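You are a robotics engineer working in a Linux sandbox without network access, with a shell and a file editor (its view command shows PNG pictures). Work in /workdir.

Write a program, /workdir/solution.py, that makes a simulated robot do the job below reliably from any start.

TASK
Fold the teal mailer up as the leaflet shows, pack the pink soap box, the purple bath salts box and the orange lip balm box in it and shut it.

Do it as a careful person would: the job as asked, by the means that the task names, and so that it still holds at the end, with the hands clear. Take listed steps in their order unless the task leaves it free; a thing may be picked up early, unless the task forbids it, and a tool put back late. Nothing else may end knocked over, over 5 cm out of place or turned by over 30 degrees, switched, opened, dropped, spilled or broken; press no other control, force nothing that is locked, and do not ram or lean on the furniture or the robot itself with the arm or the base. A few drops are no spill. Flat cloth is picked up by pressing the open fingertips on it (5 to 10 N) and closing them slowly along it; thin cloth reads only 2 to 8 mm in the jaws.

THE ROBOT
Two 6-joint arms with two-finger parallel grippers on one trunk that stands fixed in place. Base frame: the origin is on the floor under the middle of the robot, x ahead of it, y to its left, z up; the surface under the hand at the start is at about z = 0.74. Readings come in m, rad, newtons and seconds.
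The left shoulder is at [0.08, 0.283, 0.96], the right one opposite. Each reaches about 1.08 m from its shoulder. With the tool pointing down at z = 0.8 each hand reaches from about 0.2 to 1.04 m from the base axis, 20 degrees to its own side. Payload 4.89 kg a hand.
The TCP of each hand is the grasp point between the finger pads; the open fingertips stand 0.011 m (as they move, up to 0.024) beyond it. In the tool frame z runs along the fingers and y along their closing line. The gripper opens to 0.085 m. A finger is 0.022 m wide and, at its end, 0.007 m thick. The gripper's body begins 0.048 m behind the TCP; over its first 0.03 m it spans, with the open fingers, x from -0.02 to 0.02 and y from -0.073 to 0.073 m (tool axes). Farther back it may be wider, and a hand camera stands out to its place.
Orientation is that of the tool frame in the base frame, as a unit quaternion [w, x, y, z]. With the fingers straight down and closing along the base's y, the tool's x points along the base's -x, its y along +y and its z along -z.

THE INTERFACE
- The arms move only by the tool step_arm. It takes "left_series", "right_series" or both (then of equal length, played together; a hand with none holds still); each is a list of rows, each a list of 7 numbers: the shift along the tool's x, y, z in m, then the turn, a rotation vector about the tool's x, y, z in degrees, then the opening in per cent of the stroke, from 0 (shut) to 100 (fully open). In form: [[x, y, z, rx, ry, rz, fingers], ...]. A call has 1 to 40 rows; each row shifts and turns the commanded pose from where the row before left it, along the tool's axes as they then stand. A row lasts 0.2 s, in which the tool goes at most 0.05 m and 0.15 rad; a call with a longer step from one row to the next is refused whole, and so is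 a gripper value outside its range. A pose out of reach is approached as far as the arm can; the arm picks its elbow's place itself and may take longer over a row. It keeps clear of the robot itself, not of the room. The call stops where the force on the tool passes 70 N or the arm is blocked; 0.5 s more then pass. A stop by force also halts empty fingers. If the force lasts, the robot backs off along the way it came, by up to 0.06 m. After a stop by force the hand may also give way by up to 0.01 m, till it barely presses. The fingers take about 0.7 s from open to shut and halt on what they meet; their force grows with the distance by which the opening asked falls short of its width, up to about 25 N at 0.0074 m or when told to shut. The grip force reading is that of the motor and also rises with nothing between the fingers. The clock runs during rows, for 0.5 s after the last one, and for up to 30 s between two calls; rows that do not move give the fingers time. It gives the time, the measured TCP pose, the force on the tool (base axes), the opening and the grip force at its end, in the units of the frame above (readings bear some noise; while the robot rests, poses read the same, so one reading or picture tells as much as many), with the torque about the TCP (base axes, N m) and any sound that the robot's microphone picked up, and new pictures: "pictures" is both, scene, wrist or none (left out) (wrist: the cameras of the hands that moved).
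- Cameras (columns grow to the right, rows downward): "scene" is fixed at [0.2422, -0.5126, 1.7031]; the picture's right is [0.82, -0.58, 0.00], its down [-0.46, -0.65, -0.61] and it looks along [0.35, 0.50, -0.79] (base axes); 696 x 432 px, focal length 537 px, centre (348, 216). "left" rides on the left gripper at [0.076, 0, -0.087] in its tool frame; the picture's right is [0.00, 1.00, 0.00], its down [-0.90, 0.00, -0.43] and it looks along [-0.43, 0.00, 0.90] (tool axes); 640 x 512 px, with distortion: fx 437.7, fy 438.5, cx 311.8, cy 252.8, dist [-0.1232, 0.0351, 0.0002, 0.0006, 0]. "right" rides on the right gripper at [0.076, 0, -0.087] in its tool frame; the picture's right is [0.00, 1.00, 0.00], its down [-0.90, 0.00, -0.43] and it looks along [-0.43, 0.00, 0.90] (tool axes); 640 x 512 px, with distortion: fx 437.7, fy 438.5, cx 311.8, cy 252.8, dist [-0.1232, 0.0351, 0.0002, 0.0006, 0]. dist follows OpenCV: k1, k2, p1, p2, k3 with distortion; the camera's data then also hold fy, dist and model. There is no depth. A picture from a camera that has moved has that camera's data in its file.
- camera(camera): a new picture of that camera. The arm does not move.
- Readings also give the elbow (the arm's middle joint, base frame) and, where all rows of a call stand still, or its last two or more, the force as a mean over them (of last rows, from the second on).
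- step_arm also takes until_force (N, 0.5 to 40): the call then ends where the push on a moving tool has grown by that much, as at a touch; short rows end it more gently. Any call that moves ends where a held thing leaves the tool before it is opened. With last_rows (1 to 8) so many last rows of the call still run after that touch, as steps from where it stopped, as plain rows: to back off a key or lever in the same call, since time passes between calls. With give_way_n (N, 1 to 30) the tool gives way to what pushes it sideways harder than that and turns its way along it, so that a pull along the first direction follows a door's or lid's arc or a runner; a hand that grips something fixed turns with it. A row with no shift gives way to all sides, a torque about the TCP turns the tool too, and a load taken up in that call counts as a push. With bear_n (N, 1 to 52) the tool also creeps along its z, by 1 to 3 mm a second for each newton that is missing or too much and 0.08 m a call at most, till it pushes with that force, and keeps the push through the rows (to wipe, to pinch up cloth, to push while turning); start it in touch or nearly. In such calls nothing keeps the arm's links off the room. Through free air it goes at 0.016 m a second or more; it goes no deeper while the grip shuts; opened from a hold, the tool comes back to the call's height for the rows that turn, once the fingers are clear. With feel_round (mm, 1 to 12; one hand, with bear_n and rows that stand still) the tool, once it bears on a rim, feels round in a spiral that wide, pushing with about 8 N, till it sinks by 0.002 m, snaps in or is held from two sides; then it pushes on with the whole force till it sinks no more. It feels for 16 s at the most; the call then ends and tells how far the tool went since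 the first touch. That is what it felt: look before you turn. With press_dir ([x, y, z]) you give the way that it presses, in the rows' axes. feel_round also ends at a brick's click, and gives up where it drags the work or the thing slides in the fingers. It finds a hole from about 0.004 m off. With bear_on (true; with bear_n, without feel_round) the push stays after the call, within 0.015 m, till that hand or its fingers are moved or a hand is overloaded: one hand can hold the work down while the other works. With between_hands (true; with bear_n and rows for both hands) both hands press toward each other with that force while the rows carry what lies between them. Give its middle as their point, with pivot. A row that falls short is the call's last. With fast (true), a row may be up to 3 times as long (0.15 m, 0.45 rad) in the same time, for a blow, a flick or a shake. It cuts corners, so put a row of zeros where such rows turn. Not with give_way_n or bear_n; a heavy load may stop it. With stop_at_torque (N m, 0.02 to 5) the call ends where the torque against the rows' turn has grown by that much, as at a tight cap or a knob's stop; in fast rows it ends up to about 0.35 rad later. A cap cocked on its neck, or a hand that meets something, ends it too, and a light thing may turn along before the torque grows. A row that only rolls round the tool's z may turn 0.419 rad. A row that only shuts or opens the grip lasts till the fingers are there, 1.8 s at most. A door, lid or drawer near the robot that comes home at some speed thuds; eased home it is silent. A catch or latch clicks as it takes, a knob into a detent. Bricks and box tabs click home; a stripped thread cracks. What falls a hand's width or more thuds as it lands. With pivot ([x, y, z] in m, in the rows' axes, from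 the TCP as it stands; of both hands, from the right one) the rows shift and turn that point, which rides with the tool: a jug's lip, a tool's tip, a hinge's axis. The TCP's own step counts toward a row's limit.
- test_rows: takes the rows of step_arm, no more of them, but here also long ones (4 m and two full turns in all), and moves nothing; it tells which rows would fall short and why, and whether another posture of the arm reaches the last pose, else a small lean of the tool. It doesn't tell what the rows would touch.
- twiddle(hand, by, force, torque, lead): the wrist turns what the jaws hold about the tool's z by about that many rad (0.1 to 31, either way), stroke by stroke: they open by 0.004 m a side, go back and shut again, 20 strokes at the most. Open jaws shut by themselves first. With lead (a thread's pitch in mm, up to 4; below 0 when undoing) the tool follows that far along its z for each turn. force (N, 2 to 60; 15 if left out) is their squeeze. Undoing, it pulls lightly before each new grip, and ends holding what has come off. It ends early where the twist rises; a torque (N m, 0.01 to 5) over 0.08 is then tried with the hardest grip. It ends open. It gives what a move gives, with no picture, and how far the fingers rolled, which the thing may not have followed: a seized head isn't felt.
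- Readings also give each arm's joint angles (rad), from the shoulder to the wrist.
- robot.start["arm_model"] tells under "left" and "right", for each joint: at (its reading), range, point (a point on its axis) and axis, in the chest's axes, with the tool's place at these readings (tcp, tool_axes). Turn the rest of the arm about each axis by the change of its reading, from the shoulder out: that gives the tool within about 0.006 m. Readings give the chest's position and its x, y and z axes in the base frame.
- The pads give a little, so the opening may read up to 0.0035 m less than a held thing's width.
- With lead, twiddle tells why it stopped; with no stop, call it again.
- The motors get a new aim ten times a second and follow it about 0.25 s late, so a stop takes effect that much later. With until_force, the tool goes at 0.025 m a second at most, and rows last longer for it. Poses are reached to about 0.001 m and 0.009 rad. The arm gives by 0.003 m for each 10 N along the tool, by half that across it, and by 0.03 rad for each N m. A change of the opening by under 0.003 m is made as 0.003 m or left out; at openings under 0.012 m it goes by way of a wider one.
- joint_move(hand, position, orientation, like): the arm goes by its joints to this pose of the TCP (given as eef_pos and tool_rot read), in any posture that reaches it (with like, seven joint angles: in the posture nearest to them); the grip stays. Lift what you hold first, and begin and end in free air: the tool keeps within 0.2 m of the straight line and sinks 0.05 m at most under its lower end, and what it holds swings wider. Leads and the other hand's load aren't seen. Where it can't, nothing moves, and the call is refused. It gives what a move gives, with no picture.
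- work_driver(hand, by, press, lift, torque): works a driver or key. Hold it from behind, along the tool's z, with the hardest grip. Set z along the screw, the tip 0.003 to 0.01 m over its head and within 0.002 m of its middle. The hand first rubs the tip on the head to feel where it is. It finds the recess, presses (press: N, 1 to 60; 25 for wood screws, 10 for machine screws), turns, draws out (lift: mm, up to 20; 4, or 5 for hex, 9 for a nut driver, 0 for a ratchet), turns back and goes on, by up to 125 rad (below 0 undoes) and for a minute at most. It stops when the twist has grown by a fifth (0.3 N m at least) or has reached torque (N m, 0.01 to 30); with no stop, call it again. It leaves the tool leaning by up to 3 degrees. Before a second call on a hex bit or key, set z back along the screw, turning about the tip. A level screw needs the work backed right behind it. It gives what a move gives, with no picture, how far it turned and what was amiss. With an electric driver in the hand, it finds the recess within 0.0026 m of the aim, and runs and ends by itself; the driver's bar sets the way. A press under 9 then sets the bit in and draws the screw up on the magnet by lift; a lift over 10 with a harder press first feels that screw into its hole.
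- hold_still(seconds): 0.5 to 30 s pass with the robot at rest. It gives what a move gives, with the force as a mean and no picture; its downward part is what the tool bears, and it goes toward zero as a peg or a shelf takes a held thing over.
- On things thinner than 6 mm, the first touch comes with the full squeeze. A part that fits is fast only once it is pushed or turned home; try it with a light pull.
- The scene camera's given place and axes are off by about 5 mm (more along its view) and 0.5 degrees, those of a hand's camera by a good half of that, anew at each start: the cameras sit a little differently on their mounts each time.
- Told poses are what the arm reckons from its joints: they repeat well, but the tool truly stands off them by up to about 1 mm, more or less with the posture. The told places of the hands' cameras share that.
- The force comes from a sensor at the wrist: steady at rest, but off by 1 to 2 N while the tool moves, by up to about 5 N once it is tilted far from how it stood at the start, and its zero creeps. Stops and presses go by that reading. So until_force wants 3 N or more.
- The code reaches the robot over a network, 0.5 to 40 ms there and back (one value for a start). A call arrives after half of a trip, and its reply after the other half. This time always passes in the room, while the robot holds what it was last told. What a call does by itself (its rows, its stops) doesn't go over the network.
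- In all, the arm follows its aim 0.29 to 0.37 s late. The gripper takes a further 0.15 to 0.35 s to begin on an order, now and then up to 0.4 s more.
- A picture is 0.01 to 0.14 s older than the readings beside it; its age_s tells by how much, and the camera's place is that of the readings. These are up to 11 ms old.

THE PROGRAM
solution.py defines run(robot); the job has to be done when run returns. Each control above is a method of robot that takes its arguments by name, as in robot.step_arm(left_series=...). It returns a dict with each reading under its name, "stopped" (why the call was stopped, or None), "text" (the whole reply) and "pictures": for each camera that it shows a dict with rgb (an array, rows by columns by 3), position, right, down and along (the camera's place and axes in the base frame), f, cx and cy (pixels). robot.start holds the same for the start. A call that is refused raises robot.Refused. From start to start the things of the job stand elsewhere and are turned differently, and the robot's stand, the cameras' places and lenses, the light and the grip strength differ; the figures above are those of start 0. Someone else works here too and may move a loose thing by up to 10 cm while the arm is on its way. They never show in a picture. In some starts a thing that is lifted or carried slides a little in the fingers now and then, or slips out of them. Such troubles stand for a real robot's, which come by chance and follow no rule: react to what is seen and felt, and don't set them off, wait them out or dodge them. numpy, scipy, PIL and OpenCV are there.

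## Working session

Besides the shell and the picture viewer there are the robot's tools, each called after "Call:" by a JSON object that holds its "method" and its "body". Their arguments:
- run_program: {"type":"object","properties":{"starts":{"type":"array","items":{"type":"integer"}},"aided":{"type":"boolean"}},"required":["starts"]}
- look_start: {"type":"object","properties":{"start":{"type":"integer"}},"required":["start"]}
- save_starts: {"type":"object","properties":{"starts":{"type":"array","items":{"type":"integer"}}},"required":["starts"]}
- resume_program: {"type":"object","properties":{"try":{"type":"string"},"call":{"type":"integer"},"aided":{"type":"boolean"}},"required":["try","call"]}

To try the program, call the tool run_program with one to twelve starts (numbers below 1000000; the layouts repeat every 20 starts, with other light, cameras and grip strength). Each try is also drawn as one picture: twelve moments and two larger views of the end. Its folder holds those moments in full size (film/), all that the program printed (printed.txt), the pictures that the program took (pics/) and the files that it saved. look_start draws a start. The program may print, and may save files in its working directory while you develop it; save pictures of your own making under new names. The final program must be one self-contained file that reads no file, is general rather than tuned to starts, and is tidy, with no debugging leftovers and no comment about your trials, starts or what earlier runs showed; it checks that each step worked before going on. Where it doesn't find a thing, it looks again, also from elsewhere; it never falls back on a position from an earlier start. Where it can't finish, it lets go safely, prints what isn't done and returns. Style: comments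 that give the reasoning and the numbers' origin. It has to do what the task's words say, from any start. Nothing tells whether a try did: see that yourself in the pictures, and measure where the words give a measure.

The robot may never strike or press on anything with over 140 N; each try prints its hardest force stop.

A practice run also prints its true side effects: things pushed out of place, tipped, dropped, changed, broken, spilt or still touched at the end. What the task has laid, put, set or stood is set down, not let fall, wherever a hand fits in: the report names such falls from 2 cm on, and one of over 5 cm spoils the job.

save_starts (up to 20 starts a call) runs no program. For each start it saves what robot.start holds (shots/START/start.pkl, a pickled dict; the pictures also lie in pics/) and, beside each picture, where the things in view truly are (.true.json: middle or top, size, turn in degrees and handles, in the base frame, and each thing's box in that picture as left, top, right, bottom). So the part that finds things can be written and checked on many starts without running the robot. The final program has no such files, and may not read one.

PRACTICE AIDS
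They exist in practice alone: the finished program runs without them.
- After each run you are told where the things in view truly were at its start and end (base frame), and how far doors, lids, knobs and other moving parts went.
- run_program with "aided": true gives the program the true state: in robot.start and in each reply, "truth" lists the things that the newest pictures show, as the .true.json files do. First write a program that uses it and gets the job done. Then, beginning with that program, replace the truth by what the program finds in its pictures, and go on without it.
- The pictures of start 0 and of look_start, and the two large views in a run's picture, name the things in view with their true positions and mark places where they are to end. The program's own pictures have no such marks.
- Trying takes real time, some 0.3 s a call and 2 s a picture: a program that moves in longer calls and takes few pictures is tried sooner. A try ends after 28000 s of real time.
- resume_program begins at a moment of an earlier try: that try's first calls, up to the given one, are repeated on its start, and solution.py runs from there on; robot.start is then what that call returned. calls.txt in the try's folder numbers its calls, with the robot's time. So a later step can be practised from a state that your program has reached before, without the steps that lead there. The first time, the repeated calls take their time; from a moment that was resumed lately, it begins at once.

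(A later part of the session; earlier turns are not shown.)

```bash
cd /workdir && wc -l src/* dev/* && cat src/1_head.py src/2_model.py
```

```text
   68 src/1_head.py
  104 src/2_model.py
  254 src/3_vision.py
  202 src/4_hands.py
  123 src/5_ways.py
    2 dev/L
   25 dev/base0.py
   85 dev/base1.py
  115 dev/base2.py
   20 dev/chk.py
   19 dev/close_ok.py
    5 dev/dat.py
   28 dev/e.py
   13 dev/geo.py
    9 dev/lib.py
   40 dev/mock.py
  118 dev/model.py
   19 dev/pack_old.py
   67 dev/st.py
  109 dev/st2.py
   37 dev/st3.py
 1462 total
"""Fold the teal mailer, pack the three small boxes in it and shut it.

The mailer is modelled as a tree of flat panels on hinges. After every step both hand cameras
look at it, the model is fitted to the pictures, and the step is repeated unless its hinge
stands as it should. One hand always holds the light mailer while the other one folds.

Lengths are in mm and angles in degrees. The room frame is the base frame with z = 0 on the
table. The mailer's frame has its origin under the middle of the floor panel, u to the mailer's
right and v toward the lid.
"""
import re
from collections import namedtuple

import cv2
import numpy as np
from scipy.spatial.transform import Rotation

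TABLE = 740.0                      # height of the table top in the base frame
LEFT, RIGHT = 'left', 'right'
SIDE = {LEFT: -1, RIGHT: 1}        # sign of u on a hand's own side of the mailer
OTHER = {LEFT: RIGHT, RIGHT: LEFT}
U, V, Z = np.eye(3)


class Blocked(Exception):
    """A move ended early: something was in the way, or the pose was out of reach."""


class GiveUp(Exception):
    """A step did not work in several attempts."""


# ------------------------------------------------------------------ small geometry

def sin(a):
    return np.sin(np.radians(a))


def cos(a):
    return np.cos(np.radians(a))


def bearing(d):
    return np.degrees(np.arctan2(d[1], d[0]))


def nearest(a, b, period):
    """The angle a, shifted by whole periods to lie closest to b."""
    return b + (a - b + period / 2) % period - period / 2


def unit(v):
    return v / np.maximum(np.linalg.norm(v, axis=-1, keepdims=True), 1e-9)


def turn(axis, angle):
    return cv2.Rodrigues(np.radians(angle) * np.asarray(axis, float))[0]


def steps(a, b, size):
    """Values from a (left out) to b, no further apart than size."""
    return np.linspace(a, b, int(np.ceil(abs(b - a) / size)) + 1)[1:]


def grid(*axes):
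    return np.stack(np.meshgrid(*axes, indexing='ij'), -1).reshape(-1, len(axes))


# ------------------------------------------------------------------ the mailer and the boxes
# All sizes were measured in rectified hand-camera pictures of the flat blank and of the boxes.

CARD = 3.0                         # thickness; the hinges lie in the middle of the card
Panel = namedtuple('Panel', 'parent hinge outward outline')
Item = namedtuple('Item', 'length width height tint')

# tint: least and greatest [log(red/green), log(blue/green)] of a box's main colour, less the wood's
ITEMS = {'purple bath salts box': Item(70, 46, 18, ((-0.08, 0.42), (0.07, 0.75))),
         'orange lip balm box': Item(66, 30, 18, ((0.12, -0.65), (0.36, 0.06))),
         'pink soap box': Item(70, 46, 20, ((0.07, 0.22), (0.30, 0.46)))}


def make_panels():
    """The panels of the flat blank, parents first; outlines run anticlockwise."""
    def both(half):
        return half + [(-u, v) for u, v in half[::-1]]

    panels = {
        'floor': Panel(None, None, None, both([(93.3, -56.5), (93.3, 56.5)])),
        'front wall': Panel('floor', 56.5, -V, both([(4, -111), (11, -121.5), (90, -121.5), (90, -56.5)])),
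        'back wall': Panel('floor', 56.5, V, both([(90, 56.5), (90, 121.5)])),
        'lid': Panel('back wall', 121.5, V, both([(82, 121.5), (82, 231)])),
        'flap': Panel('lid', 231, V, both([(77.5, 231), (77.5, 268), (75.8, 276.4), (71, 283.5),
                                           (64, 288.3), (55.5, 290)]))}
    ear = [(90, 60), (139, 60), (142.5, 64), (142.5, 103.7), (117, 118), (90, 119.5)]
    wing = [(82, 124), (92, 125.5), (102, 130), (112, 138), (124, 151), (138, 171), (138, 204.6), (82, 224.5)]
    for side, s in SIDE.items():
        for name, parent, outline in (
                ('outer wall', 'floor', [(93.3, -58), (158.3, -58), (158.3, 58), (93.3, 58)]),
                ('wall top', side + ' outer wall', [(158.3, -54), (165.2, -54), (165.2, 54), (158.3, 54)]),
                ('inner wall', side + ' wall top', [(165.2, -54), (228.7, -51), (228.7, 51), (165.2, 54)]),
                ('back ear', 'back wall', ear),
                ('front ear', 'front wall', [(u, -v) for u, v in ear[::-1]]),
                ('wing', 'lid', wing)):
            panels[f'{side} {name}'] = Panel(parent, min(u for u, _ in outline), s * U,
                                             [(s * u, v) for u, v in outline[::s]])
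    return panels


PANELS = make_panels()
NAMES = list(PANELS)
HINGES = NAMES[1:]
MAP_ORIGIN = np.array([250, 140])  # where the mailer's origin lies in PANEL_MAP
PANEL_MAP = np.full((450, 500), -1, np.int16)   # the flat blank at 1 mm a cell: index of the panel
for _index, _panel in enumerate(PANELS.values()):
    cv2.fillPoly(PANEL_MAP, [np.int32((_panel.outline + MAP_ORIGIN) * 8)], _index, shift=3)


def panel_at(flat):
    column, row = np.rint(np.clip(flat[..., :2] + MAP_ORIGIN, 0, (499, 449))).astype(int).T
    return PANEL_MAP[row, column].T


def outline_samples(spacing=5):
    """Points along all outlines: panel, place, direction, and the hinge they lie on (0: a cut edge)."""
    rows = []
    for index, panel in enumerate(PANELS.values()):
        corners = np.c_[panel.outline, np.full(len(panel.outline), CARD / 2)]
        for a, b in zip(corners, np.roll(corners, -1, 0)):
            count, along = max(1, int(np.linalg.norm(b - a) / spacing)), unit(b - a)
            for place in a + np.outer((np.arange(count) + 0.5) / count, b - a):
                beyond = panel_at(place + 1.5 * np.cross(along, Z))
                joined = beyond >= 0 and (PANELS[NAMES[beyond]].parent == NAMES[index]
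                                          or panel.parent == NAMES[beyond])
                rows.append((index, place, along, max(index, beyond) if joined else 0))
    return [np.array(column) for column in zip(*rows)]


EDGE_PANEL, EDGE_PLACE, EDGE_ALONG, EDGE_HINGE = outline_samples()
SPOT_PLACE = grid(np.arange(-240, 241, 20), np.arange(-110, 291, 20), [CARD / 2])
SPOT_PLACE = SPOT_PLACE[panel_at(SPOT_PLACE) >= 0]      # points spread evenly over the card
SPOT_PANEL = panel_at(SPOT_PLACE)


def panel_frames(state):
    """Rotation and shift that take each panel from the flat blank to its place in the room."""
    turns, shifts = [turn(Z, state['yaw'])], [np.array([state['x'], state['y'], 0.0])]
    for name in HINGES:
        panel = PANELS[name]
        parent = NAMES.index(panel.parent)
        fold = turn((panel.outward[1], -panel.outward[0], 0), state[name])
        hinge = panel.hinge * panel.outward + CARD / 2 * Z
        turns.append(turns[parent] @ fold)
        shifts.append(turns[parent] @ (hinge - fold @ hinge) + shifts[parent])
    return np.array(turns), np.array(shifts)


def folded(frames, panels, flat):
    """Places in the room of points of the flat blank."""
    return np.einsum('nij,nj->ni', frames[0][panels], flat) + frames[1][panels]


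def behind_card(frames, eye, points, own=-1):
    """Which points a panel (other than their own) hides from the eye."""
    turns, shifts = frames
    start = np.einsum('kji,kj->ki', turns, eye - shifts)[:, None]
    way = (points - eye) @ turns
    share = (CARD / 2 - start[..., 2]) / np.where(np.abs(way[..., 2]) < 1e-6, 1e-6, way[..., 2])
    index = np.arange(len(NAMES))[:, None]
    hit = panel_at(start + share[..., None] * way) == index
    return (hit & (share > 0) & (share < 1) & (index != own)).any(0)
```

```bash
cd /workdir && cat src/3_vision.py
```

```text
# ------------------------------------------------------------------ pictures
# A state is a dict of numbers: 'x', 'y', 'yaw', an angle for each hinge, and under (hand, 0..5)
# the shift and turn by which that hand's camera sits off its told place.

MOUNT_SPREAD = {(hand, k): 3.0 if k < 3 else 0.3 for hand in SIDE for k in range(6)}   # as told


class View:
    """One picture of a hand camera, taken with the fingers shut."""

    def __init__(self, hand, picture):
        self.hand = hand
        self.eye = np.asarray(picture['position']) * 1000 - TABLE * Z
        self.axes = np.column_stack([picture[k] for k in ('right', 'down', 'along')])
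        self.focal = np.array([picture['f'], picture.get('fy', picture['f'])])
        self.centre = np.array([picture['cx'], picture['cy']])
        self.dist = picture.get('dist', np.zeros(5))
        rgb = cv2.GaussianBlur(picture['rgb'].astype(np.float32), (0, 0), 0.8)
        red, green, blue = np.moveaxis(rgb, -1, 0)
        self.log = np.log(rgb + 8)
        self.tint = self.log[..., [0, 2]] - self.log[..., [1]]

        # The own gripper covers the picture below this line (in focal lengths from the centre).
        rows, columns = np.indices(red.shape)
        self.clear = (rows - self.centre[1]) / self.focal[1] < np.interp(
            np.abs(columns - self.centre[0]) / self.focal[0], [0.1, 0.17, 0.32, 0.8], [0.05, 0.26, 0.26, 0.57])
        self.clear[:2] = self.clear[:, :2] = self.clear[:, -2:] = False

        # Ratios of the colours hold in light and shade: the card reads 0.4 to 0.8, wood about -0.3.
        self.tealness = np.clip((np.minimum(green, blue) - red) / (np.maximum(green, blue) + 6), -0.3, 0.6)
        self.teal = (self.tealness > 0.25) & (np.abs(self.tint[..., 1] + 0.05) < 0.22) & self.clear
        # Dull or dark places may be the other hand, and say nothing about what lies behind it.
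        dull = (np.ptp(rgb, axis=-1) < 0.15 * rgb.max(-1) + 5) | (rgb.max(-1) < 50)
        self.vote = np.where(self.teal, 1, np.where(dull | ~self.clear, 0, -1)).astype(np.float32)

        # The table is the warmest large thing in view. Taking tint and brightness against it
        # removes the colour cast and the exposure.
        warmth = (red - blue) * self.clear
        table = warmth >= 0.75 * np.percentile(warmth, 97)
        self.tint -= np.median(self.tint[table], 0)
        self.lit = self.clear & (self.log[..., 0] > np.median(self.log[table][:, 0]) - 0.55)
        self.wood = self.lit & (np.abs(self.tint[..., 0]) < 0.09) & (np.abs(self.tint[..., 1]) < 0.13)

    def pose(self, state):
        mount = np.array([state[self.hand, k] for k in range(6)])
        return self.eye + self.axes @ mount[:3], self.axes @ turn(mount[3:], 1)

    def project(self, points, state):
        eye, axes = self.pose(state)
        seen = (points - eye) @ axes
        x, y = np.moveaxis(np.clip(seen[..., :2] / np.maximum(seen[..., 2:], 1), -1.5, 1.5), -1, 0)
        k1, k2, p1, p2, k3 = self.dist
        r2 = x * x + y * y
        scale = 1 + r2 * (k1 + r2 * (k2 + r2 * k3))
        return self.centre + self.focal * np.stack([x * scale + 2 * p1 * x * y + p2 * (r2 + 2 * x * x),
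                                                    y * scale + 2 * p2 * x * y + p1 * (r2 + 2 * y * y)], -1)

    @staticmethod
    def pick(image, pixels):
        """The image's values at the nearest pixels, or at its border for those outside."""
        index = np.rint(np.clip(pixels, 0, (image.shape[1] - 1, image.shape[0] - 1))).astype(int)
        return image[index[..., 1], index[..., 0]]

    def crossings(self, points, along, state, offsets, on_card):
        """Look across edges. Gives their pixels, their inward normals, and for each of the offsets
        along the normal how much the picture looks like such an edge there (0 to 1)."""
        pixels = self.project(points, state)
        tangent = unit(self.project(points + along, state) - pixels)
        normal = tangent[:, ::-1] * (1, -1)
        places = np.float32(pixels[:, None] + offsets[:, None] * normal[:, None])

        def slope(image):
            return sum(sign * cv2.remap(image, np.float32(places + (sign * normal + aside * tangent)[:, None]),
                                        None, cv2.INTER_LINEAR, borderMode=cv2.BORDER_REPLICATE)
                       for sign in (1, -1) for aside in (-1.5, 0, 1.5)) / 3

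        if on_card:     # either the teal begins there, or one teal face meets a lighter or darker one
            teal_there = self.pick(self.tealness, places + 2 * normal[:, None]) > 0.2
            strength = np.maximum(slope(self.tealness), 0) + 0.6 * np.abs(slope(self.log)[..., 1]) * teal_there
        else:
            strength = np.linalg.norm(slope(self.log), axis=-1)
        return pixels, normal, strength / (strength + 0.15) * self.pick(self.clear, places)


def fit_edges(state, spread, views, outline, on_card, reaches):
    """Adjust the numbers named in spread (with how far off each may be) till the outline lies on the
    edges in the pictures. Each round searches a shorter way (reaches, in pixels) across the edges."""
    names, sigma = list(spread), np.array(list(spread.values()), float)
    start, change = dict(state), np.zeros(len(spread))

    def changed(by):
        return {**start, **{name: start[name] + d for name, d in zip(names, by * sigma)}}

    for reach in reaches:
        state, offsets, matches, weights = changed(change), np.linspace(-reach, reach, 8 * reach + 1), [], []
        for view in views:
            place, along = outline(state, view.pose(state)[0])
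            if len(along):
                pixels, normal, strength = view.crossings(place(state), along, state, offsets, on_card)
                best = np.argmax(strength * (1 - 0.15 * (offsets / reach) ** 2), 1)
                matches.append((view, place, pixels + offsets[best, None] * normal, normal))
                weights.append(np.clip(strength.max(1) - 0.15, 0, 1) * (np.abs(offsets[best]) < reach))
        if not matches:
            break

        def misses(by):
            trial = changed(by)
            return np.concatenate([((view.project(place(trial), trial) - target) * normal).sum(1)
                                   for view, place, target, normal in matches])

        miss = misses(change)
        slopes = np.column_stack([(misses(change + 0.01 * e) - miss) / 0.01 for e in np.eye(len(names))])
        step = np.zeros(len(names))
        for tolerance in (reach / 2, reach / 3, reach / 4, reach / 4):    # wrong matches lose their say
            weight = np.concatenate(weights) / (1 + ((miss + slopes @ step) / tolerance) ** 2) ** 2
            step = -np.linalg.solve(slopes.T * weight @ slopes + np.eye(len(names)),
                                    slopes.T * weight @ miss + change)
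        change += step
    return changed(change)


# ------------------------------------------------------------------ finding the mailer

def mailer_outline(state, eye, among=True):
    """The edges of the card that the eye sees, on the faces that are turned toward it."""
    frames = panel_frames(state)
    middle = folded(frames, EDGE_PANEL, EDGE_PLACE)
    facing = np.sign(((eye - middle) * frames[0][EDGE_PANEL, :, 2]).sum(1))
    flat = EDGE_PLACE + facing[:, None] * CARD / 2 * Z
    bend = np.array([0] + [state[name] for name in HINGES])[EDGE_HINGE]
    shows = among & ((EDGE_HINGE == 0) | (facing * bend < -30))     # a crease shows from its outside
    shows[shows] = ~behind_card(frames, eye, folded(frames, EDGE_PANEL, flat)[shows], EDGE_PANEL[shows])
    panels, flat = EDGE_PANEL[shows], flat[shows]
    along = np.einsum('nij,nj->ni', frames[0][panels], EDGE_ALONG[shows]) * facing[shows, None]
    return (lambda trial: folded(panel_frames(trial), panels, flat)), along


def search_pose(state, views, span, spin):
    """The pose within span (mm) and spin (degrees) that puts most of the card on teal pixels."""
    spots = folded(panel_frames({**state, 'x': 0, 'y': 0, 'yaw': 0}), SPOT_PANEL, SPOT_PLACE)
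    best = np.array([[state['x'], state['y'], state['yaw']]])
    for pitch, every, keep in ((24, 4, 6), (8, 2, 2), (3, 1, 1)):
        shifts, spins = (np.arange(-round(a), round(a) + 1) for a in (span / pitch, 3 * spin / pitch))
        poses = (best[:, None] + grid(shifts, shifts, spins / 3) * pitch).reshape(-1, 3)
        scores = []
        for yaw in np.unique(poses[:, 2]):
            same = poses[poses[:, 2] == yaw]
            points = (same * (1, 1, 0))[:, None] + spots[::every] @ turn(Z, yaw).T
            votes = sum(view.pick(view.vote, view.project(points, state)) for view in views)
            scores.append(np.c_[same, votes.sum(1)])
        scores = np.vstack(scores)
        best, span, spin = scores[np.argsort(-scores[:, 3])[:keep], :3], pitch, pitch / 3
    return {**state, **dict(zip(('x', 'y', 'yaw'), best[0]))}


def on_teal(state, views):
    """The share of the card that falls on teal pixels: low if the model is not where the mailer is."""
    spots = folded(panel_frames(state), SPOT_PANEL, SPOT_PLACE)
    votes = np.concatenate([view.pick(view.vote, view.project(spots, state)) for view in views])
    return (votes > 0).sum() / max((votes != 0).sum(), 60)


POSE_SPREAD = {'x': 10, 'y': 10, 'yaw': 5}


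# ------------------------------------------------------------------ finding the boxes

def item_edges(item, spacing=4):
    """Points on a box's top rim and on its foot: place, direction, and the side's outward normal."""
    rows = []
    for out, reach, half in ((U, item.length, item.width), (V, item.width, item.length)):
        for sign in (1, -1):
            along = np.cross(Z, sign * out)
            for s in np.arange(-half / 2 + 3, half / 2 - 2, spacing):
                place = sign * out * reach / 2 + s * along
                rows += [(place + item.height * Z, along, 0 * Z), (place, along, sign * out)]
    return [np.array(column) for column in zip(*rows)]


def find_item(item, views, state, around, span):
    """Pose ('x', 'y', 'z' of its foot, 'yaw') of a box within span of a place, or None."""
    masks = [np.float32(((view.tint > item.tint[0]) & (view.tint < item.tint[1])).all(-1) & view.lit)
             for view in views]
    card = panel_frames(state)

    # First the patch of its colour, seen at the height of its top.
    ticks = np.arange(-span, span + 1, 3.0)
    cells = grid(around[0] + ticks, around[1] + ticks, [item.height])
    patches = [view.pick(mask, view.project(cells, state)) for view, mask in zip(views, masks)]
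    cover = cv2.GaussianBlur(np.max(patches, 0).reshape(len(ticks), -1), (0, 0), 3.5)
    if cover.max() < 0.3:
        return None
    middle = cells[np.argmax(cover)] * (1, 1, 0)

    # Then the rectangle of its top, which has to have edges all round and that colour within.
    place, along, outward = item_edges(item)
    rim = ~outward.any(1)
    inside = grid(*(np.linspace(-0.42, 0.42, 6) * size for size in item[:2]), [item.height])
    shifts = middle + grid(np.arange(-20, 21, 2.0), np.arange(-20, 21, 2.0), [0])
    best = (-1, None)
    for yaw in range(0, 180, 5):
        axes, score = turn(Z, yaw), np.zeros(len(shifts))
        for view, mask in zip(views, masks):
            def values(image, points):
                return view.pick(image, view.project(shifts[:, None] + points @ axes.T, state))
            across = 2 * np.cross(along[rim], Z)
            jump = np.linalg.norm(values(view.log, place[rim] + across) - values(view.log, place[rim] - across), axis=-1)
            score += (jump / (jump + 0.25) * values(view.clear, place[rim])).mean(1) + 0.7 * values(mask, inside).mean(1)
        if score.max() > best[0]:
            best = score.max(), dict(zip('xyz', shifts[np.argmax(score)]), yaw=yaw)

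    def outline(pose, eye):
        def placed(trial, points=place):
            return points @ turn(Z, trial['yaw']).T + (trial['x'], trial['y'], trial['z'])
        axes = turn(Z, pose['yaw'])
        shows = rim | ((unit(eye - placed(pose)) * (outward @ axes.T)).sum(1) > 0.15)
        shows &= ~behind_card(card, eye, placed(pose) + 2 * CARD * Z * ~rim[:, None])
        return (lambda trial: placed(trial, place[shows])), along[shows] @ axes.T

    pose = fit_edges({**state, **best[1]}, {'x': 5, 'y': 5, 'z': 1, 'yaw': 5}, views, outline, False, (5, 3, 2))
    return {key: pose[key] for key in ('x', 'y', 'z', 'yaw')}


# ------------------------------------------------------------------ the table

class Table:
    """Where the table ends, and how far each place on it is from anything that is not to be moved."""
    X, Y = np.arange(150, 1200, 5.0), np.arange(-700, 800, 5.0)

    def __init__(self, views, state, boxes):
        cells = grid(self.X, self.Y, [0])
        shape = len(self.X), len(self.Y)
        wood = np.any([view.pick(view.wood, view.project(cells, state)) for view in views], 0)
        wood = cv2.morphologyEx(np.uint8(wood).reshape(shape), cv2.MORPH_OPEN, np.ones((5, 5)))
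        # The blank and the boxes, with their shadows, lie on table as well.
        flat = (cells - (state['x'], state['y'], 0)) @ turn(Z, state['yaw'])
        covered = cv2.dilate(np.uint8(panel_at(flat) >= 0).reshape(shape), np.ones((7, 7)))
        for pose in boxes:
            covered |= (np.hypot(cells[:, 0] - pose['x'], cells[:, 1] - pose['y']) < 65).reshape(shape)
        labels = cv2.connectedComponents(wood | covered)[1]
        free = labels == np.argmax(np.bincount(labels[covered > 0]))
        wood = free & (wood > 0)

        self.front = np.percentile(self.X[wood.argmax(0)[wood.any(0)]], 30)
        self.wall = np.percentile(self.Y[::-1][wood[:, ::-1].argmax(1)[wood.any(1)]], 70)
        # Before the front edge there is air: the blank may hang over it, the fingers pass.
        free |= (self.X < self.front + 20)[:, None]
        free &= self.Y < self.wall
        self.room = 5 * cv2.distanceTransform(np.uint8(free), cv2.DIST_L2, 5)

    def clearance(self, points):
        return View.pick(self.room, (points[..., 1::-1] - (self.Y[0], self.X[0])) / 5)
```

```bash
cd /workdir && cat src/4_hands.py src/5_ways.py
```

```text
# ------------------------------------------------------------------ moving the hands

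# A waypoint: the point between the fingertips' ends, the tool's axes, the opening. None: as before.
Pose = namedtuple('Pose', 'tip axes width', defaults=(None, None, None))
STROKE = 85.0


def tip_length(width):
    """From the TCP to the fingertips' ends. The fingers swing on 57.3 mm links, which gives the
    told 11 mm when open and 24 mm when shut."""
    return np.sqrt(57.3 ** 2 - (width / 2 - 5.4) ** 2) - 32.7


def swing_between(a, b):
    """The shortest rotation vector (degrees) that takes direction a to direction b."""
    across = np.cross(a, b)
    return unit(across) * np.degrees(np.arctan2(np.linalg.norm(across), a @ b))


def tool(camera, lean_u=0, lean_v=0):
    """Axes of a tool that points down, its camera toward the bearing `camera`, its upper end leaning
    toward +u and +v. The fingers close across the camera's bearing."""
    down = -unit(np.array([np.tan(np.radians(lean_u)), np.tan(np.radians(lean_v)), 1]))
    return turn(swing_between(-Z, down), 1) @ turn(Z, camera) @ np.diag([1.0, -1.0, -1.0])


def leaning(camera, lean):
    """The same, leaning by `lean` toward the side of its camera."""
    return turn(np.cross(Z, turn(Z, camera) @ U), lean) @ tool(camera)


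def looking_at(target, eye):
    """The shut hand with its camera at eye. The part of the picture that the fingers leave free has
    its middle 17 degrees off the tool's axis; the target is put there."""
    back = np.subtract(eye, target)
    axes = leaning(bearing(back), 90 - bearing((np.hypot(*back[:2]), back[2])) - 17)
    return Pose(eye + axes @ (-76, 0, 87 + tip_length(0)), axes, 0)


class Hands:
    """Turns waypoints into the rows of step_arm, and keeps track of what the arms were told."""

    def __init__(self, robot):
        self.robot, self.reading = robot, robot.start
        self.clicked = False
        self.width = {hand: min(self.opening(hand), STROKE) for hand in SIDE}
        self.aim = {hand: self.measured(hand) for hand in SIDE}
        self.work_in()

    def work_in(self, x=0, y=0, yaw=0):
        """Choose the frame of waypoints and readings; the room's if none is given."""
        self.origin, self.frame = np.array([x, y, 0.0]), turn(Z, yaw)

    def measured(self, hand):
        return (np.asarray(self.reading[hand + '_eef_pos']) * 1000 - TABLE * Z,
                Rotation.from_quat(np.roll(self.reading[hand + '_tool_rot'], -1)).as_matrix())

    def opening(self, hand):
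        return self.reading[hand + '_width'] * 1000

    def force(self, hand):
        return self.reading[hand + '_force'] @ self.frame

    def tip(self, hand, felt=False):
        """Where the fingertips were told to be, or (felt) where they are."""
        tcp, axes = self.measured(hand) if felt else self.aim[hand]
        return (tcp + axes[:, 2] * tip_length(self.width[hand]) - self.origin) @ self.frame

    def rows(self, hand, start, goal, count):
        """Rows from one pose (in the room) to the next, and the pose after each."""
        swing, roll = self.split_turn(hand, start.axes, goal.axes)
        rows, poses = [], [start]
        for share in np.arange(1, count + 1) / count:
            old = poses[-1]
            new = Pose(start.tip + share * (goal.tip - start.tip),
                       turn(swing, share) @ start.axes @ turn(Z, roll * share),
                       start.width + share * (goal.width - start.width))
            shift = (self.tcp(new) - self.tcp(old)) @ old.axes / 1000
            spin = Rotation.from_matrix(old.axes.T @ new.axes).as_rotvec(degrees=True)
            rows.append([*shift.tolist(), *spin.tolist(), float(np.clip(100 * new.width / STROKE, 0, 100))])
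            poses.append(new)
        return rows, poses[1:]

    @staticmethod
    def tcp(pose):
        return pose.tip - pose.axes[:, 2] * tip_length(pose.width)

    @staticmethod
    def split_turn(hand, start, goal):
        """A turn as a swing of the tool's axis and a roll about it. The last joint ends where the
        camera points ahead and a little inward, so the roll goes the way that does not pass there."""
        swing = swing_between(start[:, 2], goal[:, 2])
        roll = bearing((turn(swing, 1) @ start).T @ goal[:, 0])
        middle = 180 + 30 * SIDE[hand]
        before, after = (nearest(bearing(turn(swing_between(axes[:, 2], -Z), 1) @ axes[:, 0]), middle, 360)
                         for axes in (start, goal))
        return swing, nearest(roll, before - after, 360)

    def move(self, hand, way, **options):
        return self.move_both({hand: way}, **options)

    def move_both(self, ways, step=40, bear=None, stay=False, touch=None, carrying=False):
        """Go through the waypoints, at most `step` a row. bear: (force, direction) to press with
        meanwhile, and to stay with afterwards. touch: force at which to stop; tells whether it did."""
        now = {hand: Pose(self.origin + self.frame @ self.tip(hand), self.aim[hand][1], self.width[hand])
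               for hand in ways}
        rows, poses, legs = {hand: [] for hand in ways}, {hand: [] for hand in ways}, []
        for leg in range(max(map(len, ways.values()))):
            goals, count = {}, 1
            for hand, way in ways.items():
                old, (tip, axes, width) = now[hand], way[min(leg, len(way) - 1)]
                new = goals[hand] = Pose(old.tip if tip is None else self.origin + self.frame @ tip,
                                         old.axes if axes is None else self.frame @ axes,
                                         old.width if width is None else width)
                swing, roll = self.split_turn(hand, old.axes, new.axes)
                angle, length = np.hypot(np.linalg.norm(swing), roll), np.linalg.norm(new.tip - old.tip)
                travel = length + 0.45 * angle + abs(tip_length(new.width) - tip_length(old.width))
                # A row may move the TCP by 50 mm and turn it by 8.6 degrees.
                count = max(count, int(np.ceil(max(length / step, angle / 8, travel / 48) - 1e-6)))
            for hand in ways:
                more_rows, more_poses = self.rows(hand, now[hand], goals[hand], count)
                rows[hand] += more_rows
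                poses[hand] += more_poses
            now, legs = goals, legs + [leg] * count

        options = {'until_force': touch} if touch else {}
        if bear:
            axes = self.aim[next(iter(ways))][1]
            options = {'bear_n': bear[0], 'press_dir': (self.frame @ bear[1] @ axes).tolist(), 'bear_on': stay}
        for first in range(0, len(legs), 40):
            self.call(self.robot.step_arm, **{hand + '_series': rows[hand][first:first + 40] for hand in ways},
                      **options)
            stopped = self.reading['stopped'] or ''
            fell_short = 'as far as' in self.reading['text']
            row = re.search(r'row (\d+)', stopped)
            last = min(first + (int(row[1]) if row else 40), len(legs)) - 1
            for hand in ways:
                pose = poses[hand][last]
                self.aim[hand], self.width[hand] = (self.tcp(pose), pose.axes), pose.width
                if fell_short or (stopped and not touch):
                    self.aim[hand] = self.measured(hand)
                self.correct_aim(hand, always=bool(bear or stopped))
            if 'left the tool' in stopped and not carrying:     # card that came off the fingers
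                rest = {hand: way[min(legs[last], len(way) - 1):] for hand, way in ways.items()}
                rest = {hand: [Pose(way[0].tip, *self.kept(ways[hand], legs[last]))] + way[1:]
                        for hand, way in rest.items()}
                return self.move_both(rest, step, bear, stay, touch)
            if touch and stopped and 'left the tool' not in stopped:
                return True
            if stopped or fell_short:
                raise Blocked(stopped or 'out of reach')
        return False

    @staticmethod
    def kept(way, leg):
        """The axes and the opening that hold at a waypoint."""
        return [next((pose[k] for pose in way[leg::-1] if pose[k] is not None), None) for k in (1, 2)]

    def correct_aim(self, hand, always):
        """Pressing and stops shift the arm's aim. It lies beyond the measured pose by the arm's give:
        0.18 mm a newton across the tool and twice that along it."""
        tcp, axes = self.measured(hand)
        force = np.asarray(self.reading[hand + '_force'])
        aim = tcp - 0.18 * (force + axes[:, 2] * (axes[:, 2] @ force))
        if always or (np.linalg.norm(force) < 3 and np.linalg.norm(aim - self.aim[hand][0]) > 1.5):
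            self.aim[hand] = aim, self.aim[hand][1]

    def call(self, control, **arguments):
        self.reading = control(**arguments)
        self.clicked |= 'click' in self.reading['text']

    def grip(self, hand, width):
        self.call(self.robot.step_arm, **{hand + '_series': [[0] * 6 + [100 * min(width, STROKE) / STROKE]]})
        self.width[hand] = min(width, STROKE)

    def press(self, hand, force, rows=4, direction=-Z, stay=True):
        self.move(hand, [Pose()] * rows, bear=(force, direction), stay=stay)

    def wait(self, seconds):
        self.call(self.robot.hold_still, seconds=seconds)

    def hold(self, hand, place, axes, width, force=35, brace=0):
        """Press the fingertips on the card at place, and keep them there. The arm's give also pushes
        them sideways, which would make the card creep: that push is taken out, or set to brace (N, along v)."""
        tip = place + (width / 2 * abs(axes[2, 1]) + 11 * abs(axes[2, 0])) * Z    # the lowest corner touches
        self.move(hand, [Pose(tip + 30 * Z, axes, width), Pose(tip + 12 * Z), Pose(tip + 3 * Z)], step=30)
        self.press(hand, force)
        for _ in range(2):
            aside = self.force(hand) * (1, 1, 0) + brace * V
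            if np.linalg.norm(aside) < 2.5:
                break
            self.move(hand, [Pose(self.tip(hand) + aside / 4), Pose(), Pose()], bear=(force, -Z), stay=True)

    def rising(self, hand, height):
        """Waypoints that first take all load off the fingertips and then go straight up."""
        tip = self.tip(hand, felt=True)
        return [Pose(tip + Z), Pose(tip + 5 * Z), Pose(tip + max(height - tip[2], 5) * Z)]

    def picture(self, hand):
        return View(hand, self.robot.camera(camera=hand)['pictures'][hand])


# ------------------------------------------------------------------ the fingers' ways round the card
# A crease resists with about 1 N m for each metre of its length, and when let go it keeps only
# about 0.56 of the greatest angle it was bent to. So every panel is bent far beyond its place.

class Swing:
    """A panel that turns up about a level hinge, and the poses of a finger at its free edge."""

    def __init__(self, hinge, outward, radius, camera):
        self.hinge, self.outward, self.radius, self.camera = hinge + CARD / 2 * Z, outward, radius, camera

    def toward(self, angle):
        return self.outward * cos(angle) + Z * sin(angle)

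    def against_edge(self, angle):
        """Shut fingertips (5 mm to a side) with their outer face on the edge's upper corner."""
        return self.hinge + self.radius * self.toward(angle) + CARD / 2 * self.toward(angle + 90) \
            - CARD * Z + 5 * self.outward

    def under_edge(self, angle, tilt, depth, width, away=0):
        """The edge lies on the inner face of one open finger, `depth` from its end."""
        edge = self.hinge + (self.radius + away) * self.toward(angle) + CARD / 2 * self.toward(angle - 90)
        end = edge - depth * self.toward(max(angle, 90 - tilt))
        return Pose(end + width / 2 * self.toward(180 - tilt), tool(self.camera, *tilt * self.outward[:2]), width)

    def arc(self, keys, start, end, size):
        """Such poses from one angle to another; keys are rows of (angle, tilt, depth, width)."""
        return [self.keyed(keys, angle) for angle in steps(start, end, size)]

    def keyed(self, keys, angle, away=0):
        angles, *columns = zip(*keys)
        return self.under_edge(angle, *(np.interp(angle, angles, column) for column in columns), away)


def ear_pose(side, end, wall, angle):
    """Shut fingers that push an ear to an angle. end is 1 at the back wall and -1 at the front wall."""
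    up, inward = end * cos(wall) * V + sin(wall) * Z, cos(wall) * Z - end * sin(wall) * V
    radius, stand_off = np.interp(angle, (0, 60), (42, 37)), np.interp(angle, (0, 60), (13, 10))
    tip = (np.array([90 * side, 56.5 * end, CARD / 2]) + 30 * up
           + radius * (side * cos(angle) * U + sin(angle) * inward)
           + stand_off * (side * sin(angle) * U - cos(angle) * inward))
    if end > 0:     # the lid's wing stands right above a back ear: lean out and forward to pass it
        camera, out, back = (np.interp(angle, (-15, 30, 60, 100, 142), column) for column in
                             ((90, 75, 60, 40, 30), (44, 44, 40, 32, 20), (0, -9, -20, -28, -28)))
    else:
        camera, out, back = 90, np.interp(angle, (0, 60), (8, 15)), 0
    return Pose(tip, tool(-90 + side * camera, side * out, back), 0)


def flat_dir(angle):
    return np.array([cos(angle), sin(angle)])


SIDE_HINGE = np.array([93.3, CARD / 2])    # (distance from the middle, height) of an outer wall's hinge


def side_pose(side, place, tilt, width):
    return Pose(np.array([side * place[0], 0, place[1]]), tool(-90, side * tilt), width)


def raise_pose(side, angle):
    """Shut fingers that carry the three panels of a side wall (131 mm, as they curl) up by the free edge."""
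    depth = np.interp(angle, (12, 25, 92), (24, 27, 22))
    return side_pose(side, SIDE_HINGE + 131 * flat_dir(angle) + CARD / 2 * flat_dir(angle - 90)
                     - depth * flat_dir(max(angle, 65)) + np.interp(angle, (50, 70), (11, 7)) * flat_dir(-25), 25, 0)


def roll_pose(side, roll, shift=0):
    """The inner finger rolls the inner wall over by an angle, while the outer one backs the outer wall."""
    hinge = SIDE_HINGE + 65 * flat_dir(91) + 6.9 * flat_dir(91 + min(roll, 90))
    contact = hinge + np.interp(roll, (60, 172), (42, 44)) * flat_dir(91 + roll) + CARD / 2 * flat_dir(1 + roll)
    tilt = np.interp(roll, (60, 100, 150), (25, 22, 0))
    # Until the panel lies square to the finger, the finger's outer corner touches it, 5 mm further in.
    inner = contact + np.interp(roll, (70, 110), (5, 0)) * flat_dir(-tilt)
    width = (np.interp(roll, (0, 15), (0, 1)) * max(0, (96.5 - inner[0]) / cos(tilt))
             + np.interp(roll, (0, 15, 60, 90), (0, 8, 8, 0)))
    return side_pose(side, inner + width / 2 * flat_dir(-tilt) + shift, tilt, width)


def lid_dir(angle):
    """Straight up at 0, toward the front wall at 90."""
    return cos(angle) * Z - sin(angle) * V


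class Lid:
    """Poses at the lid, its wings and its flap. Lid angles here count from the vertical."""
    LENGTH, FLAP = 109.5, 59.0

    def __init__(self, state):
        back = state['back wall']
        self.hinge = (56.5 + 65 * cos(back)) * V + (CARD / 2 + 65 * sin(back)) * Z
        self.angle = back - 90 + state['lid']

    def wing_pose(self, side, angle):
        """Shut fingers low on a wing's outer face, where the push bends the lid's hinge least."""
        inward = lid_dir(self.angle + 90)
        tip = (self.hinge + 82 * side * U + 50 * lid_dir(self.angle)
               + 41 * (side * cos(angle) * U + sin(angle) * inward)
               + 10.5 * (side * sin(angle) * U - cos(angle) * inward))
        lean = np.degrees(np.arctan(np.tan(np.radians(25)) * np.array([side * sin(angle), cos(angle)])))
        return Pose(tip, tool(-90 + side * (180 - max(angle, 15)), *lean), 0)

    def flap_pose(self, angle):
        """Shut fingertips on the flap's edge. Pushing along the lid bends the flap and not the lid."""
        radius = np.interp(angle, (60, 100), (self.FLAP, 52))
        tip = (self.hinge - 20 * U + self.LENGTH * lid_dir(self.angle) + radius * lid_dir(self.angle + angle)
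               + CARD / 2 * abs(sin(self.angle + angle)) * Z)
        return Pose(tip, tool(-90, 0, -np.interp(angle, (50, 110), (0, 25))), 0)

    def corner_pose(self, lid, flap, lag=0, radius=36, slack=0):
        """One finger behind the lid and one on the flap, so that the opening sets the flap's angle.
        The tool leans with the lid, less lag."""
        on_flap = radius * lid_dir(lid + flap) + CARD / 2 * lid_dir(lid + flap - 90)
        width = (on_flap @ lid_dir(lid + 90) + CARD / 2) / cos(lag)
        tip = self.hinge - 10 * U + self.LENGTH * lid_dir(lid) + on_flap - (width - slack) / 2 * lid_dir(lid - lag + 90)
        return Pose(tip, tool(-180, 0, lag - lid), width + slack)

    def press_pose(self, lid, lean, width, radius=82):
        """The rear finger on the lid, the other one clear before the front wall."""
        tip = (self.hinge - 10 * U + radius * lid_dir(lid) + CARD / 2 * lid_dir(lid - 90)
               + width / 2 * lid_dir(lean + 90))
        return Pose(tip, tool(-180, 0, -lean), width)
```

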